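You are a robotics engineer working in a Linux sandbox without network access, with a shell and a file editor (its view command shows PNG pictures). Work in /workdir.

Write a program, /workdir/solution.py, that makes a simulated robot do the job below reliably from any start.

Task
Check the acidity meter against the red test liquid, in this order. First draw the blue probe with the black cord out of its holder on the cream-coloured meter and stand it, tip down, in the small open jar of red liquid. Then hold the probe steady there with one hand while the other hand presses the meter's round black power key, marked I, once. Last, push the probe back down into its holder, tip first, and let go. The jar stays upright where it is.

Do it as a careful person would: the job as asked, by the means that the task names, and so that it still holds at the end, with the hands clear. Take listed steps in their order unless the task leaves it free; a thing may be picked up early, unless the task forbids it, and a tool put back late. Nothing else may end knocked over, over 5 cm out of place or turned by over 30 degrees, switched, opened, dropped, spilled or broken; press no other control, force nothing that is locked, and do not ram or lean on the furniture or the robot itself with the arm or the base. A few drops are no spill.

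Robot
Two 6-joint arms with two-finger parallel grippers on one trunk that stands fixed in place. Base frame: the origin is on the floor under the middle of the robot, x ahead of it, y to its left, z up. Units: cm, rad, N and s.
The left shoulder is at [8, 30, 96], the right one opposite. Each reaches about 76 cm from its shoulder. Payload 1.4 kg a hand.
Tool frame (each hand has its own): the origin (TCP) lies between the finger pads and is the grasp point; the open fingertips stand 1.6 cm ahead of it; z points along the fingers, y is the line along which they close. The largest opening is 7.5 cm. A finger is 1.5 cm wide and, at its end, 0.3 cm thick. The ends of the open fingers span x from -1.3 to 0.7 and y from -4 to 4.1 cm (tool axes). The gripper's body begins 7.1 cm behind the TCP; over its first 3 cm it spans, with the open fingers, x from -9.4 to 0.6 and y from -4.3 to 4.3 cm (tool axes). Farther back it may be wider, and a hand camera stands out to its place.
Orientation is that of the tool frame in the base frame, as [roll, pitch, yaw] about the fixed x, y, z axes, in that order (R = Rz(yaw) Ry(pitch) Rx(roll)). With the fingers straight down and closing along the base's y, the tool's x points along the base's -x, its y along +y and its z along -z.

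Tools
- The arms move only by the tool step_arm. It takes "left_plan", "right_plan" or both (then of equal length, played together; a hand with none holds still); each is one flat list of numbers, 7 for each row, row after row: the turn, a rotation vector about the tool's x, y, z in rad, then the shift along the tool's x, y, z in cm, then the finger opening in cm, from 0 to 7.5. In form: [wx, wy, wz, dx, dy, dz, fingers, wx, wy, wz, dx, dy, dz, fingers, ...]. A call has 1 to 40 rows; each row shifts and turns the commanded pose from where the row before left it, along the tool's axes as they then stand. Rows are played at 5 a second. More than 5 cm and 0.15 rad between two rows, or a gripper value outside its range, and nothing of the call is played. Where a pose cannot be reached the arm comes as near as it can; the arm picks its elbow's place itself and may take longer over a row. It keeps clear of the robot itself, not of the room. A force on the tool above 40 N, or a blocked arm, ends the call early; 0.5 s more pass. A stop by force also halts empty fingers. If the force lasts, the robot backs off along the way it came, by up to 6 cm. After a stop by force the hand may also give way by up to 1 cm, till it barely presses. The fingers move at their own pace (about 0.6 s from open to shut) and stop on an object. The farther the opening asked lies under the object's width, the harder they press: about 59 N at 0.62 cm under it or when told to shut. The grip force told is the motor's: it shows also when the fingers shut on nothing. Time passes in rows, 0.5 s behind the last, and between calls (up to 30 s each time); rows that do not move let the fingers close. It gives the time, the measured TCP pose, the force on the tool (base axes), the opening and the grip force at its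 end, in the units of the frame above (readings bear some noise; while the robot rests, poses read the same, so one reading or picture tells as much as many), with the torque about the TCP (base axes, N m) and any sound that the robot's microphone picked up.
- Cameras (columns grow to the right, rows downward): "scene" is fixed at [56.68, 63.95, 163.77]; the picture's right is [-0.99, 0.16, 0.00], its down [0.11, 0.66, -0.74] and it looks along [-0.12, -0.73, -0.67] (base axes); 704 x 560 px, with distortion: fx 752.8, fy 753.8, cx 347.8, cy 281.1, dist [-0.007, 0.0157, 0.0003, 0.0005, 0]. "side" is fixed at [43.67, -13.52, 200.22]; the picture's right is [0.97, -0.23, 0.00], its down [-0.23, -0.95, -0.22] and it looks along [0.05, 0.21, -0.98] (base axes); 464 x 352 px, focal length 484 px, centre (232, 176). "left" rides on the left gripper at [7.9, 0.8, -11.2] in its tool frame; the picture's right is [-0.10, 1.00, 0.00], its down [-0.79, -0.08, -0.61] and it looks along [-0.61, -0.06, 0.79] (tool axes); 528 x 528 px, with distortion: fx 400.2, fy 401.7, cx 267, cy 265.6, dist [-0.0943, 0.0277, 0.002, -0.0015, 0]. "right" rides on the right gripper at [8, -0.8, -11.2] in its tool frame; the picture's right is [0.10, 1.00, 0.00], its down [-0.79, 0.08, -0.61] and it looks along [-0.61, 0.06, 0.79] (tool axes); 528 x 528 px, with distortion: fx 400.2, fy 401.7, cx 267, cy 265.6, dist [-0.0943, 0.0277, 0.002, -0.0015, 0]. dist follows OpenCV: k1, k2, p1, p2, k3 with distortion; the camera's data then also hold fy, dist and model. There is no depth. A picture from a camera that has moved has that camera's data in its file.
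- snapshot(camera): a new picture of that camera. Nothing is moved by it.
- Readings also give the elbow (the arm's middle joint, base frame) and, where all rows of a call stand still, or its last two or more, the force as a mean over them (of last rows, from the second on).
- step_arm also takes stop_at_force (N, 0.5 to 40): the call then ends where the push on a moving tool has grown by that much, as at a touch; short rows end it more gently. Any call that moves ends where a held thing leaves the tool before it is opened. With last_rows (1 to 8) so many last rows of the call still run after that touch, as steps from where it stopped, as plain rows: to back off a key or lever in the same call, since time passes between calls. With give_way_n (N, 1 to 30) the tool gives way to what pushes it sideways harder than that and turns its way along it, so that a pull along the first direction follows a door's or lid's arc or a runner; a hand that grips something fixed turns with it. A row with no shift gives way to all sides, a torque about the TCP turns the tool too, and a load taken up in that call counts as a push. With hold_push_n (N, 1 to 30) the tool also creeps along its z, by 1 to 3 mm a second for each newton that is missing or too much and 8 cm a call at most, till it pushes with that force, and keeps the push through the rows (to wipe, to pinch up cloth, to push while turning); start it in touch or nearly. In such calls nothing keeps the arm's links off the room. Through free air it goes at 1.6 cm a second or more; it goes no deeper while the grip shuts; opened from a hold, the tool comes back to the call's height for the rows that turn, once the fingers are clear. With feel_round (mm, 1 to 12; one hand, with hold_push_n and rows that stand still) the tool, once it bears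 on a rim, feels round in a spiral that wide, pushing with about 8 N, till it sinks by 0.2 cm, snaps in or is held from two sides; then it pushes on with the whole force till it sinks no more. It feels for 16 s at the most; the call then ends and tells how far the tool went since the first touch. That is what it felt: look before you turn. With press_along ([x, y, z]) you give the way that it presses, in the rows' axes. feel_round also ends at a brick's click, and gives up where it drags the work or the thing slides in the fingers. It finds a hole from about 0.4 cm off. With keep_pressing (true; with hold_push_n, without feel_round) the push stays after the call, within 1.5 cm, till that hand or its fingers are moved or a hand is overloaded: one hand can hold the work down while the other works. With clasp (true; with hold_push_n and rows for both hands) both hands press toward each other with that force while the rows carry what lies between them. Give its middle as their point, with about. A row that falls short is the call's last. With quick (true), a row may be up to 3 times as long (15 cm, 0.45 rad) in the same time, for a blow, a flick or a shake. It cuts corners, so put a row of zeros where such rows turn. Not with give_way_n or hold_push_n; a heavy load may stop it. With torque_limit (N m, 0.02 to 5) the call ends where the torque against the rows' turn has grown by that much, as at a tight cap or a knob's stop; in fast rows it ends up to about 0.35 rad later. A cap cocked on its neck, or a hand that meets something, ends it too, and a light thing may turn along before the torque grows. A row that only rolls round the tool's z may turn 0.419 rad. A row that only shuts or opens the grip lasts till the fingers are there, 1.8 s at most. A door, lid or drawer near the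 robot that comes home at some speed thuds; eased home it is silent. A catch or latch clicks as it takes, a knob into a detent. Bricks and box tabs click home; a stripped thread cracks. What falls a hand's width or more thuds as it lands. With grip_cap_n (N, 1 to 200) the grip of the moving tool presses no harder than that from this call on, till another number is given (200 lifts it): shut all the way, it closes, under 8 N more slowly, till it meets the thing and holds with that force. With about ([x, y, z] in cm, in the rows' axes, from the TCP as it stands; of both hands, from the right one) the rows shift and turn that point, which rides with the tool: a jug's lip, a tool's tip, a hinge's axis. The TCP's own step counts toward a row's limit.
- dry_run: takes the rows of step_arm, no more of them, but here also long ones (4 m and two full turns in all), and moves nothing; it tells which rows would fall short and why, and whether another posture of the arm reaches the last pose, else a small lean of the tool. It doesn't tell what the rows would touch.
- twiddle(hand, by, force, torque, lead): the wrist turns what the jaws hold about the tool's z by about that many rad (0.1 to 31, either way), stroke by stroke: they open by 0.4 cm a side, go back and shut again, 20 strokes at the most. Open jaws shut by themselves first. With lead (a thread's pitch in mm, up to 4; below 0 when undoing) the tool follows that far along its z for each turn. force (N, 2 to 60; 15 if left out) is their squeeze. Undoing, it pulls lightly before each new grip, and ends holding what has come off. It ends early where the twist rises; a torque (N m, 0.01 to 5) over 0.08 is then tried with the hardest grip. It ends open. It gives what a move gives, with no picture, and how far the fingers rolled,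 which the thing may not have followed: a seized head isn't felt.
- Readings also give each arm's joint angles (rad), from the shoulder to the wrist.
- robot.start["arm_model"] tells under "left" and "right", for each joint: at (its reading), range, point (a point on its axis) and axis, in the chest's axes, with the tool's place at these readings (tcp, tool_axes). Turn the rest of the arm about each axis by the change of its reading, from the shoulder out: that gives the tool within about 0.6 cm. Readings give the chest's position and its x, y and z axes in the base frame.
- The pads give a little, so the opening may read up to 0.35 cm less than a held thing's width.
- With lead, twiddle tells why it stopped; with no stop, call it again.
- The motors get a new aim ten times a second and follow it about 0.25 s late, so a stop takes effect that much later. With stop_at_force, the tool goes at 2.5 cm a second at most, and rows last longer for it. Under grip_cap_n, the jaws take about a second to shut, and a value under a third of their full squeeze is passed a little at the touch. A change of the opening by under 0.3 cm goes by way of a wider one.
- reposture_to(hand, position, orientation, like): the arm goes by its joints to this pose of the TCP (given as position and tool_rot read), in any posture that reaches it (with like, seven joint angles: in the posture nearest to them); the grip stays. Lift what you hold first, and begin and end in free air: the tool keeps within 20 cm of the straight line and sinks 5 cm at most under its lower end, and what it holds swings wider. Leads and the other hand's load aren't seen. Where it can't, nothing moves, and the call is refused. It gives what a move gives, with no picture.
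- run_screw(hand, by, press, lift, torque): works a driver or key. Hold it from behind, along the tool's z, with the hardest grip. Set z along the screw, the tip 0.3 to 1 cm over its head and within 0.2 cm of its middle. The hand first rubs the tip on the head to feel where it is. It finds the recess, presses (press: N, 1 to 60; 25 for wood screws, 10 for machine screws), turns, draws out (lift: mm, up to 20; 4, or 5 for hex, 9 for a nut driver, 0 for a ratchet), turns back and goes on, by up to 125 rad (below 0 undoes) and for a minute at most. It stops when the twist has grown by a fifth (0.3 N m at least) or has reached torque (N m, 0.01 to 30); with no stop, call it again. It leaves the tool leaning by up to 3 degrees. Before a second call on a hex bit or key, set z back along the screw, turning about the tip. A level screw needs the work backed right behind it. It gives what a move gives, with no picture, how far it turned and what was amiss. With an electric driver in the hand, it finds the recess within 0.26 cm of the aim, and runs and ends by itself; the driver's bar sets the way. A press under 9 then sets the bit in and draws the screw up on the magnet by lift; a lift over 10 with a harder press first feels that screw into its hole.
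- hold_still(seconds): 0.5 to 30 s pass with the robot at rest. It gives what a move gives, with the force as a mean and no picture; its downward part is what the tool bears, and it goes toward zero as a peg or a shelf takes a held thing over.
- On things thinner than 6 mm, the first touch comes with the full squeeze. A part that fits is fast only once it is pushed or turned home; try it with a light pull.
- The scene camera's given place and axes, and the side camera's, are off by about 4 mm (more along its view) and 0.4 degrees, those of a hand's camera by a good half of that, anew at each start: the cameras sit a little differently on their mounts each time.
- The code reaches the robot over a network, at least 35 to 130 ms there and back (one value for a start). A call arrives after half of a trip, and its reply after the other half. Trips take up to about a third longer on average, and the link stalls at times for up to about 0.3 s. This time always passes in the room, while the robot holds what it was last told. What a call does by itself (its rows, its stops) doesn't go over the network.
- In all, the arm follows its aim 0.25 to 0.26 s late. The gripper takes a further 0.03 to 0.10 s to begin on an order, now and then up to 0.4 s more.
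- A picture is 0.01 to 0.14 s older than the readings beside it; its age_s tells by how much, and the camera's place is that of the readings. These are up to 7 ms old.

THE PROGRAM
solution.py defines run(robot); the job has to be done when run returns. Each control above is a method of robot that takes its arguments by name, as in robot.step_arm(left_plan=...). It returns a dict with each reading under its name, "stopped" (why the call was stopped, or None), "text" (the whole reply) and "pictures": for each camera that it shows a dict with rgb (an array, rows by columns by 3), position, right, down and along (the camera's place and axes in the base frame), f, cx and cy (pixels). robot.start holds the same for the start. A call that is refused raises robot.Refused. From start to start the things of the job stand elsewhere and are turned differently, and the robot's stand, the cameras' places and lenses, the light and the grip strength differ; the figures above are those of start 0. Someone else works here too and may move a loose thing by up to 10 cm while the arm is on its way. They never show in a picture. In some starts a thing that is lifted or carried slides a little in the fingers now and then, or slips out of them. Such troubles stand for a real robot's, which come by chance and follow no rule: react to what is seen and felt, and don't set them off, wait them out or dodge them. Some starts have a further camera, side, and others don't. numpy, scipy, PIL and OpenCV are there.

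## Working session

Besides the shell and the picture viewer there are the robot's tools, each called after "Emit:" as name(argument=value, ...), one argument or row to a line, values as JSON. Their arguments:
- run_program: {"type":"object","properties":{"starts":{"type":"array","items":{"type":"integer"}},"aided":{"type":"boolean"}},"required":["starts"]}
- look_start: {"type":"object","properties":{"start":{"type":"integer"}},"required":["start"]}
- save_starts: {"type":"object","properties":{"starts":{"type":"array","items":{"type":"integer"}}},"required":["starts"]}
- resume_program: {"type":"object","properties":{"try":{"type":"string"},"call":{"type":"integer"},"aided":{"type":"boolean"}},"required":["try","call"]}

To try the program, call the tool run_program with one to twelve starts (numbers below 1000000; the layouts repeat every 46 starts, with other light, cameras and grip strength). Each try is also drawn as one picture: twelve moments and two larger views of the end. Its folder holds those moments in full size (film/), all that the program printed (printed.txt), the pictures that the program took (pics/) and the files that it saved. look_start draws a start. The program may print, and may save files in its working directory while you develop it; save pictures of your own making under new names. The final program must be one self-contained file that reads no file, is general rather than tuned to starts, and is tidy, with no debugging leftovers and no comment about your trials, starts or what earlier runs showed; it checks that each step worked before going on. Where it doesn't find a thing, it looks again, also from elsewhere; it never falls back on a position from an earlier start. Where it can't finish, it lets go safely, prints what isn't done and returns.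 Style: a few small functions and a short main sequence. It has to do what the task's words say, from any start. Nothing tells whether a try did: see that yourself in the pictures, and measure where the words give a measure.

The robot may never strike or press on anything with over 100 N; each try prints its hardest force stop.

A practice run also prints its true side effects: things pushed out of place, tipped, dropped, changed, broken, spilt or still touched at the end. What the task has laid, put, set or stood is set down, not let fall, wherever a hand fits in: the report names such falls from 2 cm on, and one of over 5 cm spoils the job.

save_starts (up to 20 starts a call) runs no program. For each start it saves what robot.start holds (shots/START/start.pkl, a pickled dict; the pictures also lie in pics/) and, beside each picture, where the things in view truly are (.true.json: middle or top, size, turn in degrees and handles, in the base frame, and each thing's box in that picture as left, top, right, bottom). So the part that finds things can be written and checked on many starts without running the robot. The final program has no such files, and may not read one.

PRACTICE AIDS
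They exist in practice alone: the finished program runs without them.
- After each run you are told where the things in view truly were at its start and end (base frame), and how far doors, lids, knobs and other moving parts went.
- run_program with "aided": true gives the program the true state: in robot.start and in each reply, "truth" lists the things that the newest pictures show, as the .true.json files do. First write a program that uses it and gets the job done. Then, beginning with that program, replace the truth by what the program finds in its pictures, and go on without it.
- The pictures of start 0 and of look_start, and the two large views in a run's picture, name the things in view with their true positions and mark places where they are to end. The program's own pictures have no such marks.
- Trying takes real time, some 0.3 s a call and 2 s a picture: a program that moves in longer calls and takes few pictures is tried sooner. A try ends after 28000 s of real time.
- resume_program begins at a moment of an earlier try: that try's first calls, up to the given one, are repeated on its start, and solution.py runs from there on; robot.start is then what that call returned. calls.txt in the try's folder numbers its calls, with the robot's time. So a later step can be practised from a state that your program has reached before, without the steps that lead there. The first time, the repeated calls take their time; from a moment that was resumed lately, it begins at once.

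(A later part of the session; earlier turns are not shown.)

```bash
cd /workdir && sed -n 800,1150p solution.py
```

```text
def in_holder(cell, probe, deeper=-0.5):
    """Whether the probe passes through the holder's mouth, its tip deeper than so far under the rim."""
    tip, axis = probe[:3, 3] - apply(cell.meter, HOLDER_RIM * Z), probe[:3, 2]
    return axis[2] > 0.8 and -tip[2] > deeper and np.hypot(*(tip - axis * min(tip[2], 0) / axis[2])[:2]) < 1.1


def is_home(cell):
    return in_holder(cell, cell.probe, HOME - 0.4)


def in_jar(cell, probe, deeper=-1.0):
    tip = probe[:3, 3] - apply(cell.jar, JAR_RIM * Z)
    return probe[2, 2] > 0.8 and -tip[2] > deeper and np.hypot(*tip[:2]) < 2.3


def at_probe(cell, arm):
    """Whether a hand's fingers are round the standing probe."""
    return cell.probe is not None and np.linalg.norm(apply(cell.probe, GRIP * Z) - arm.tool()[:3, 3]) < 4.5


def sights(cell, place):
    """Points for a camera to keep in view while the probe is at this place."""
    mast = np.array([(x, -x, z) for z in (0, 5, 10, 15) for x in (1, -1)]) + np.r_[place[:2], BENCH]
    if np.hypot(*(place - cell.meter[:3, 3])[:2]) > 3:
        return mast
    return np.vstack([apply(cell.meter, CASE), mast * (1, 1, 8 / 15) + (8 + 7 / 15 * BENCH) * Z])


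def see_held(cell, arm, free=True):
    """The pose of the held probe. This tells how it lies in the hand or, unless it hangs free, how far it has slid."""
    pose, shown = see_probe(cell.look(arm, cell.other(arm)), arm.probe(), [1.2, 0.8, 2.5, 0.15, 0.35, 0], GRIP)
    if not shown.any():
        raise Trouble('the probe is not to be seen in the hand')
    arm.held = np.linalg.inv(arm.tool()) @ pose if free else arm.held @ frame(offset(arm.probe(), pose)[2] * Z)
    return pose


def find_probe(cell, views):
    """Note the pose of the probe while no hand holds it; tells how well the first view shows it."""
    fits = [see_probe(views, cell.meter @ frame(HOLDER_FLOOR * Z), [0.8, 0.8, 0.5, 0.1, 0.1, 0], 3.5),
            see_probe(views, cell.jar @ frame(JAR_FLOOR * Z), [1.2, 1.2, 0.4, 0.45, 0.45, 0], 3.5)]
    pose, shown = max(fits, key=lambda fit: fit[1].sum())
    if not shown.any():
        raise Trouble('the probe is not to be seen')
    cell.probe = pose
    return shown[0]


# ---------------------------------------------------------------- handling the probe

def approach(cell, arm, style):
    """Bring the open fingers round the standing probe's cap; gives the probe's pose in the hand."""
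    for _ in range(4):
        start = way_to_probe(cell, arm, style)[0][0]
        cell.go(arm, start)
        views = cell.look(arm, cell.other(arm))
        views[0].doubt = 0.03
        if find_probe(cell, views) < 0.25:  # where the cameras disagree, this hand's own one has the last word
            pose, (share,) = locate(views[:1], PROBE, cell.probe, [1, 1, 0, 0.1, 0.1, 0], COLLAR * Z, 1500)
            cell.probe = pose if share > 0.3 else cell.probe
        way, held = way_to_probe(cell, arm, style)
        if np.linalg.norm(way[0, :3, 3] - start[:3, 3]) < 2:
            break
    arm.follow(arm.joints(way[1:])[0], 1.2)
    arm.level(0 * Z, way[-1, 2, 3])
    return held


def take(cell, arm, style):
    """Grasp the standing probe while the other hand watches. A narrow grip at the fingers' ends is made anew."""
    helper = cell.other(arm)
    cell.watch(helper, sights(cell, cell.probe[:3, 3]), 0.35 * arm.side)
    find_probe(cell, cell.look(helper))
    arm.fingers(AJAR)
    for deeper in (0, 0.45, 0.45, 0.9):
        held = approach(cell, arm, np.subtract(style, (0, deeper, 0)))
        arm.fingers(0)
        arm.held, cell.probe = held, None
        if (1.37 if style[1] - deeper > 0.25 else 1.15) < arm.gap < 1.8:
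            return
        let_go(cell, arm)
    raise Trouble('the fingers miss the probe')


def let_go(cell, arm):
    """Open the fingers, draw them back and see how the probe has come to rest."""
    if arm.held is not None:
        cell.probe, arm.held = arm.probe(), None
    arm.fingers(AJAR)
    way = cell.choose(arm, lambda x: arm.tool() @ backed(x[:, 0], (3.5, 7)), [1.2], anyway=True)[0]
    arm.follow(arm.joints(way)[0], 1.2)
    with suppress(Trouble):
        find_probe(cell, cell.look(arm, cell.other(arm)))


def slide(cell, arm, stages):
    """Move the held probe along the holder, through these of its DEPTHS, without turning it."""
    probe = arm.probe()
    spin = np.arctan2(probe[1, 0], probe[0, 0]) - arm.heading(cell.meter[:3, 3])
    arm.follow(arm.joints(way_into_holder(cell, arm, spin, 0)[stages])[0], 0.9)


def lift_out(cell, arm):
    """Draw the held probe up out of the holder or the jar, till its tip is seen to be clear."""
    probe, rim = arm.probe(), BENCH + HOLDER_RIM
    if in_holder(cell, probe):
        slide(cell, arm, np.flatnonzero(DEPTHS < max(0, rim - probe[2, 3] - 1.5))[::-1])
    else:
        arm.glide(frame((rim + 1.3 - probe[2, 3]) * Z) @ arm.tool())
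    for _ in range(4):
        arm.level(arm.held[:3, 3], rim + 2.4, 0.6)
        if see_held(cell, arm)[2, 3] > rim + 1.2:
            return
    raise Trouble('the probe does not come clear')


def carry(cell, arm, way, place, aside=0.0):
    """Carry the probe over the place that a way leads into, and set the other hand to watch it there."""
    if arm.probe()[2, 3] < BENCH + HOLDER_RIM + 0.5:
        lift_out(cell, arm)
    cell.rest(cell.other(arm))
    cell.travel(arm, arm.above(way(cell, arm)[0], 2.5))
    cell.watch(cell.other(arm), sights(cell, place), aside)


def line_up(cell, arm, way, mouth, within):
    """Bring the probe's tip right over a mouth(), in the pose that the way into it begins with."""
    for _ in range(9):
        probe = see_held(cell, arm)
        tip, start = probe[:3, 3] - mouth(), way(cell, arm)[0]
        off, tilt = np.hypot(*tip[:2]), np.linalg.norm(probe[:3, 2] - (start @ arm.held)[:3, 2])
        if off < within and tilt < 0.08 and 0.2 < tip[2] < 2.2:
            return arm.centre(arm.held[:3, 3], mouth(), within / 1.7)
        if off > 2.5:
            carry(cell, arm, way, mouth())
            continue
        if off > 1.0 or tilt > 0.08:
            arm.glide(frame(1.2 * Z) @ start)
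        elif tip[2] > 2.2:
            arm.centre(arm.held[:3, 3], mouth(), within)
        arm.level(arm.held[:3, 3], mouth()[2] + 1.2, 0.5)
        arm.centre(arm.held[:3, 3], mouth(), within / 2.5)
    if off > 2 * within:
        raise Trouble('the probe does not come into line')


def settle_in_jar(cell, arm, way):
    arm.follow(arm.joints(way)[0], 0.9)
    arm.level(arm.held[:3, 3], BENCH + JAR_FLOOR - 0.2, 0.2, falling=True)
    if not in_jar(cell, see_held(cell, arm, False), JAR_RIM - 1.6):
        raise Trouble('the probe does not stand in the jar')


def stand_in_jar(cell, arm):
    """Carry the probe over the jar and lower it to the jar's floor."""
    for aside in (0, -0.5, 0.5):
        carry(cell, arm, way_into_jar, cell.jar[:3, 3], aside)
        line_up(cell, arm, way_into_jar, lambda: apply(cell.jar, JAR_RIM * Z), 0.7)
        if cell.jar_seen:
            return settle_in_jar(cell, arm, way_into_jar(cell, arm))
    raise Trouble('the jar is not to be seen')


def hold_in_jar(cell, arm, style):
    """Take the probe that stands in the jar, and set it upright in the jar's middle."""
    take(cell, arm, style)
    down = way_into_jar(cell, arm)[-1]
    arm.glide(frame(0.8 * Z) @ down, 0.7)
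    settle_in_jar(cell, arm, down[None])


def enter_holder(cell, arm, aim):
    """Lower the probe's tip into the holder's mouth; tells whether it went in, and else lifts it again."""
    def mouth():
        place = cell.meter[:3, 3]
        return place + apply(about(Z, arm.heading(place)), (*aim, HOLDER_RIM))
    line_up(cell, arm, way_into_holder, mouth, 0.2)
    if not cell.meter_seen:
        cell.watch(cell.other(arm), sights(cell, mouth()), RANDOM.uniform(-0.5, 0.5))
        return False
    arm.level(arm.held[:3, 3], mouth()[2] - 1.7)
    if in_holder(cell, see_held(cell, arm, False), 0.8):
        return True
    arm.level(arm.held[:3, 3], mouth()[2] + 1.2)
    return False


def stand_in_holder(cell, arm):
    """Carry the probe to its holder and push it down in."""
    carry(cell, arm, way_into_holder, cell.meter[:3, 3])
    if not any(enter_holder(cell, arm, aim) for aim in AIMS):
        raise Trouble('the probe does not go into its holder')
    slide(cell, arm, DEPTHS > 2)
    for short in (0.4, 0.7, 0.9):
        arm.level(arm.held[:3, 3], BENCH + HOLDER_FLOOR - 0.05, 0.15, falling=True)
        if in_holder(cell, see_held(cell, arm, False), HOME - short):
            return
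        arm.centre(arm.held[:3, 3], cell.meter[:3, 3], 0.2)
    raise Trouble('the probe does not go home')


def steady(cell):
    """Have the left hand hold the probe, if that stands alone in the jar."""
    if cell.probe is not None and in_jar(cell, cell.probe):
        hold_in_jar(cell, cell.left, cell.style if cell.carrier is cell.left else ANY_GRIP)


def fetch(cell):
    """Take the probe with the hand that suits the holder best, and draw it out of the holder or the jar."""
    cell.carrier, cell.style = choose_carrier(cell)
    (hold_in_jar if in_jar(cell, cell.probe) else take)(cell, cell.carrier, cell.style)
    lift_out(cell, cell.carrier)


# ---------------------------------------------------------------- the key

def hover(cell, arm):
    """Bring the hand over the power key, where its camera sees the display; tells whether that is on."""
    for _ in range(4):
        key = apply(cell.meter, FACE[:3, 3])
        cell.travel(arm, arm.above(on_key(cell, arm), 6))
        view = cell.look(arm)[0]
        if cell.meter_seen and np.linalg.norm(apply(cell.meter, FACE[:3, 3]) - key) < 0.4:
            return is_on(view, cell.meter)
    raise Trouble('the power key is not to be seen')


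def press(cell, arm):
    """Rest one finger on the case to steady the hand, and roll the other onto the key till the display answers."""
    def tips(tool):  # the height of the pressing finger, and where the resting one is
        return apply(np.linalg.inv(cell.meter @ FACE) @ tool, TIPS).reshape(-1, 6)[:, [2, 4, 5]]

    def roll(down, rows=1):
        return 'click' in arm.steer([3, 4, 5], tips, [-down, 0, 0], rows)
    pose = on_key(cell, arm)
    rest = apply(pose, TIPS[1])
    arm.follow([arm.above(pose, 1.2)], 1.2)
    arm.centre(TIPS[1], rest)
    arm.lower(apply(arm.tool(), TIPS[1])[2] - rest[2] + 1.8)
    since_click = int(roll(tips(arm.tool())[0] @ (1, 0, -1) - 0.22, 4))
    for _ in range(25):
        if since_click > 2 or is_on(cell.glance(arm), cell.meter) != cell.was_on:
            break
        since_click += roll(0.015) or since_click > 0
    roll(-0.35)
    arm.lower(-5)


def press_key(cell, arm):
    """Press the power key once, and leave the meter time for its reading."""
    arm.fingers(2.2)
    for _ in range(4):
        on = hover(cell, arm)
        cell.was_on = on if cell.was_on is None else cell.was_on
        if on != cell.was_on:
            return cell.robot.hold_still(seconds=6)
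        press(cell, arm)
    raise Trouble('the power key does not answer')


# ---------------------------------------------------------------- the job

def survey(cell):
    """Find the meter, the jar and the probe, and calibrate both arms on the meter."""
    cell.meter = cell.seek(find_meter)
    cell.probe = cell.meter @ frame(HOLDER_FLOOR * Z)
    cell.jar = cell.seek(lambda views: find_jar(views, cell.meter @ frame(-22 * X), 32)[0])
    cell.withdraw()
    for arm in (cell.left, cell.right):
        for aside in (-0.3, 0.3):
            cell.watch(arm, apply(cell.meter, np.vstack([CASE, DISPLAY])), aside)
            cell.look(arm)
        cell.rest(arm)
        if not arm.sightings:
            raise Trouble(f'the {arm.name} camera does not find the meter')


def measure(cell):
    """Stand the probe in the red liquid, and hold it there with the left hand while the right presses the key."""
    if not in_jar(cell, cell.probe):
        fetch(cell)
        stand_in_jar(cell, cell.carrier)
        if cell.carrier is cell.right or not COLLAR < np.linalg.inv(cell.left.held)[2, 3] < GRIP + 0.8:
            let_go(cell, cell.carrier)
    steady(cell)
    if cell.left.held is None:
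        raise Trouble('the probe has not stayed in the jar')
    press_key(cell, cell.right)


def put_back(cell):
    """Push the probe back into its holder."""
    steady(cell)
    if cell.left.held is not None:
        cell.watch(cell.right, sights(cell, cell.jar[:3, 3]))
        (lift_out if cell.carrier is cell.left else let_go)(cell, cell.left)
    if cell.probe is not None and not is_home(cell):
        fetch(cell)
    if cell.probe is None:
        stand_in_holder(cell, cell.carrier)
        let_go(cell, cell.carrier)
    clear_hands(cell)
    if not is_home(cell):
        raise Trouble('the probe has not stayed in its holder')


def clear_hands(cell):
    """Let go of the probe where it stands safely, draw both arms back and see where the probe is."""
    for arm in (cell.left, cell.right):
        if arm.held is not None:
            arm.fingers(0)
            for stand in (stand_in_jar, stand_in_holder):
                if arm.gap > 0.7 and not (in_jar(cell, arm.probe(), 0) or in_holder(cell, arm.probe(), 0.5)):
                    with suppress(Trouble):
                        stand(cell, arm)
            if arm.gap > 0.7 and arm.probe()[2, 3] > BENCH + 1.4:
                arm.level(arm.held[:3, 3], BENCH + JAR_FLOOR)
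        if arm.held is not None or at_probe(cell, arm):
            let_go(cell, arm)
    for arm in (cell.carrier or cell.left, cell.left, cell.right):
        cell.rest(arm)
    if cell.jar is not None:
        cell.seek(lambda views: find_probe(cell, views))


def attempt(cell, step, what):
    """Try a step up to three times, with cleared hands after each failure; tells whether it worked."""
    for _ in range(3):
        try:
            step(cell)
            return True
        except Exception as trouble:
            why = trouble
        with suppress(Exception):
            clear_hands(cell)
    print(f'Not done: {what} ({why}).')
    return False


def run(robot):
    cell = Cell(robot)
    if attempt(cell, survey, 'the whole job'):
        attempt(cell, measure, 'the reading in the red liquid')
        attempt(cell, put_back, 'putting the probe back')
```

View /workdir/key_044.png

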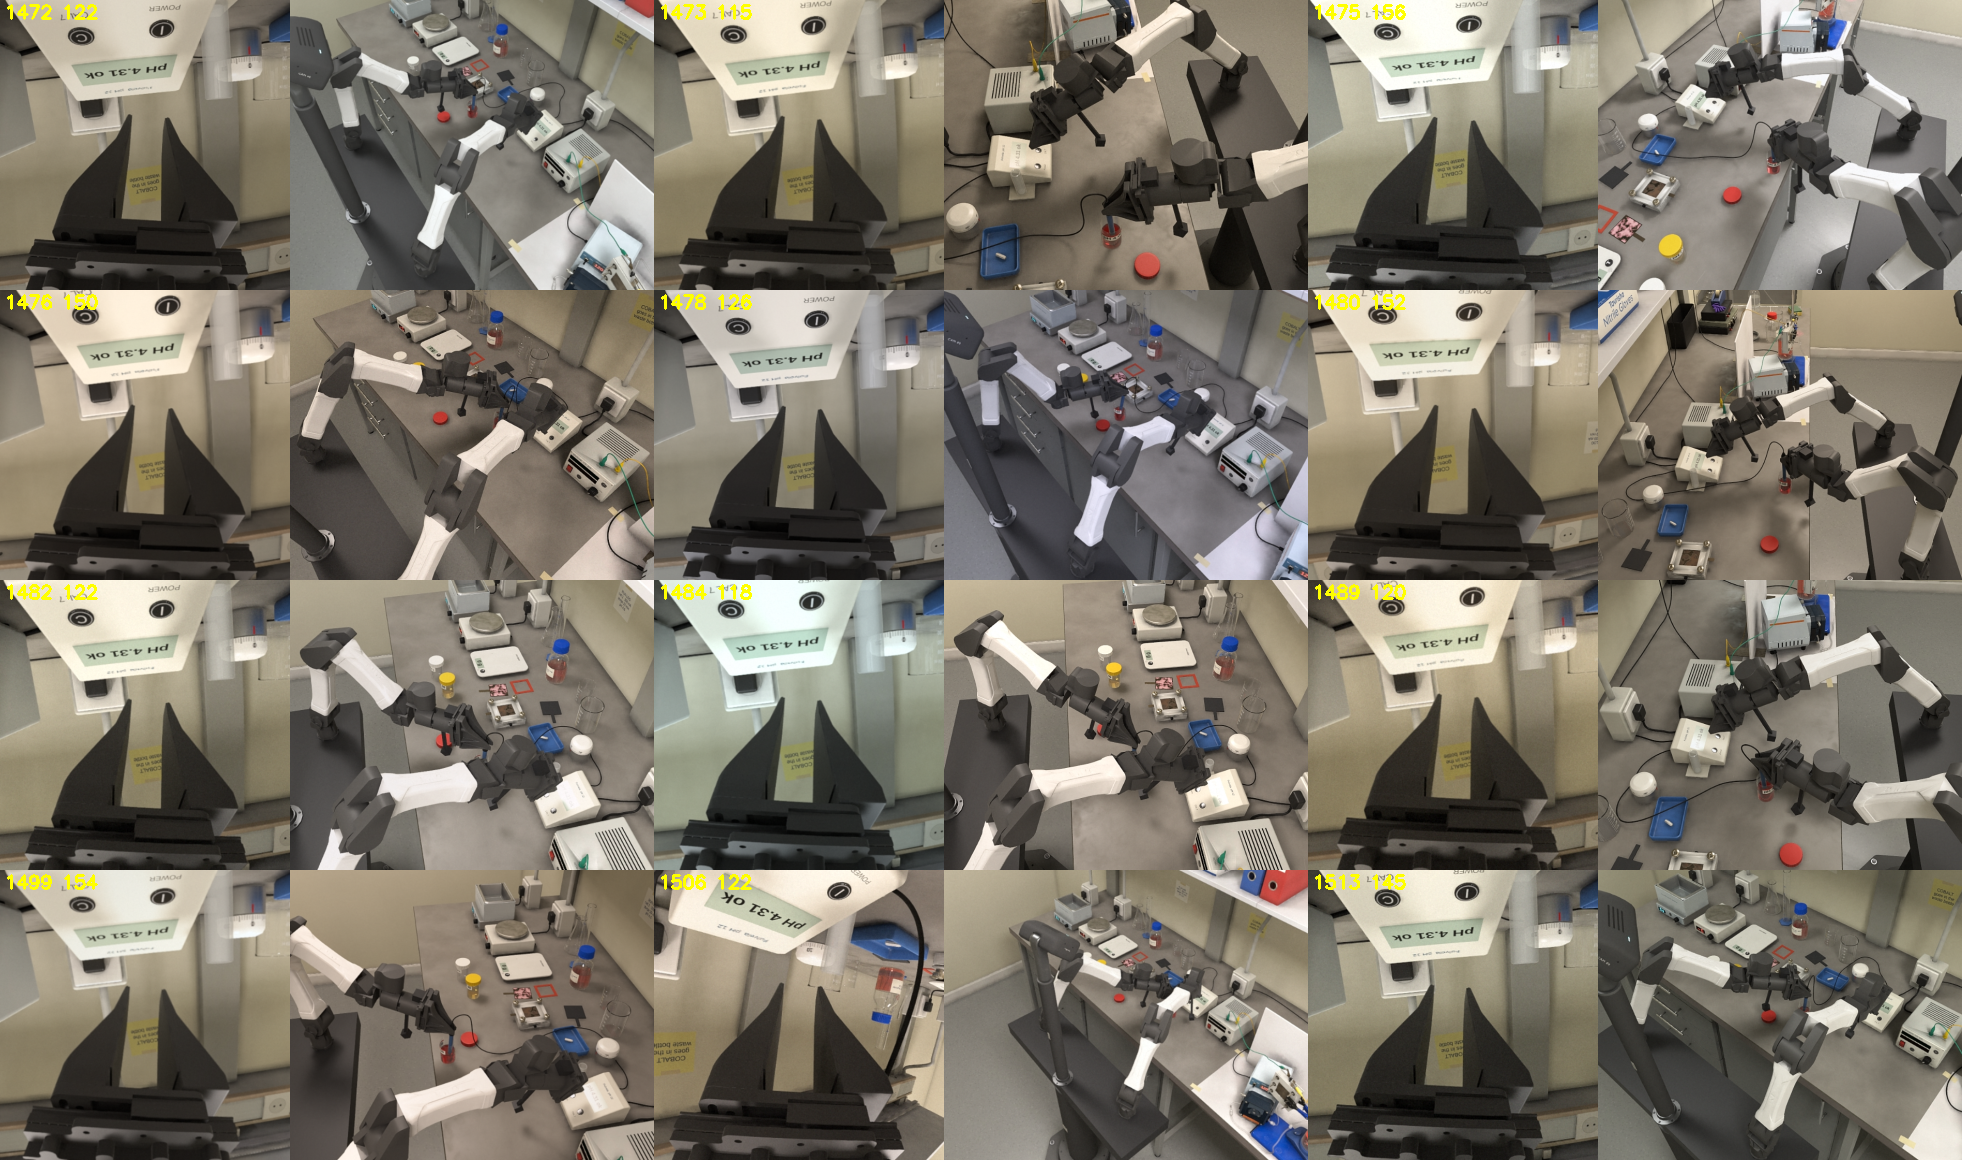

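View /workdir/end_044.png

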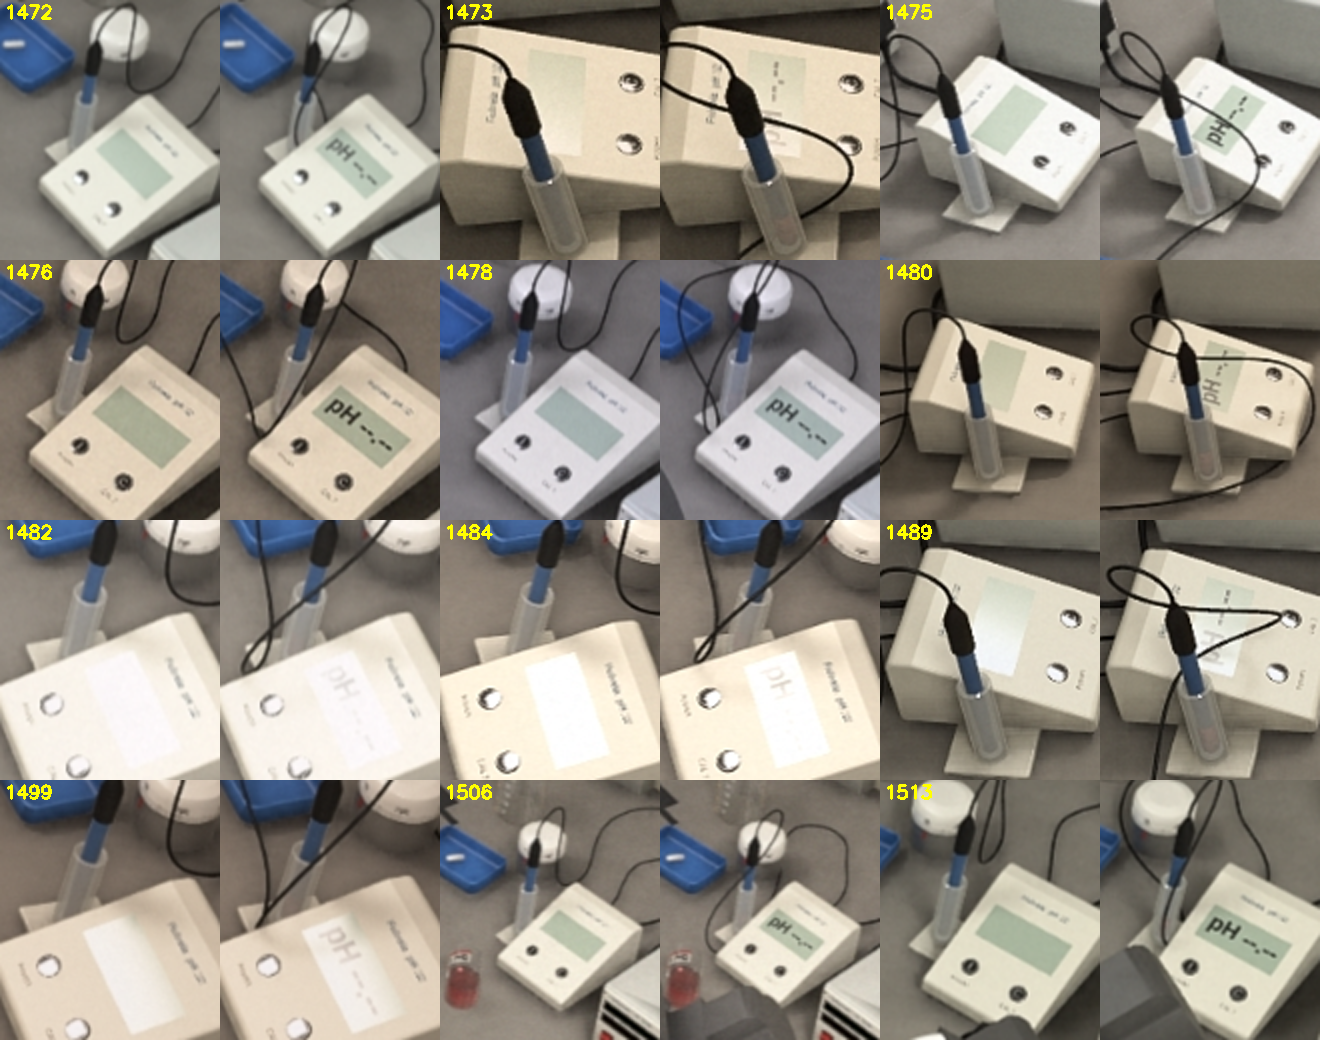

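```bash
cd /workdir && cmp solution.py bak/tidy15.py && echo SAME; ls runs | sed 's/_.*//' | sort | uniq -c | tr '\n' ';'; echo; ls -d runs/02[6-9]* runs/03[0127]* runs/042*; ls runs/044_start1472; echo
```

```text
SAME
      1 004;      1 005;      4 006;      1 007;      1 008;      2 009;      2 010;      2 011;      1 012;      1 013;      1 014;      1 015;      1 016;      1 017;      1 018;      1 019;      1 020;     12 021;      5 022;      1 023;      4 024;      4 025;      8 026;     12 027;      4 028;     10 029;     10 030;      8 031;     10 032;     12 033;     12 034;     12 035;     12 036;      1 037;     12 038;     12 039;     12 040;     12 041;      1 042;     12 043;     12 044;
runs/026_start10
runs/026_start12
runs/026_start14
runs/026_start17
runs/026_start28
runs/026_start3
runs/026_start4
runs/026_start9
runs/027_start103
runs/027_start105
runs/027_start107
runs/027_start108
runs/027_start110
runs/027_start111
runs/027_start112
runs/027_start113
runs/027_start114
runs/027_start115
runs/027_start116
runs/027_start99
runs/028_start114
runs/028_start115
runs/028_start3
runs/028_start99
runs/029_start103
runs/029_start114
runs/029_start143
runs/029_start145
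runs/029_start163
runs/029_start164
runs/029_start165
runs/029_start167
runs/029_start168
runs/029_start170
runs/030_start103
runs/030_start114
runs/030_start143
runs/030_start145
runs/030_start165
runs/030_start187
runs/030_start211
runs/030_start217
runs/030_start218
runs/030_start219
runs/031_start143
runs/031_start187
runs/031_start211
runs/031_start219
runs/031_start220
runs/031_start221
runs/031_start233
runs/031_start235
runs/032_start187
runs/032_start211
runs/032_start233
runs/032_start38
runs/032_start39
runs/032_start40
runs/032_start42
runs/032_start43
runs/032_start44
runs/032_start45
runs/037_start1129
runs/042_start1293
calls.txt
film
film.png
pics
printed.txt
solution.py
```

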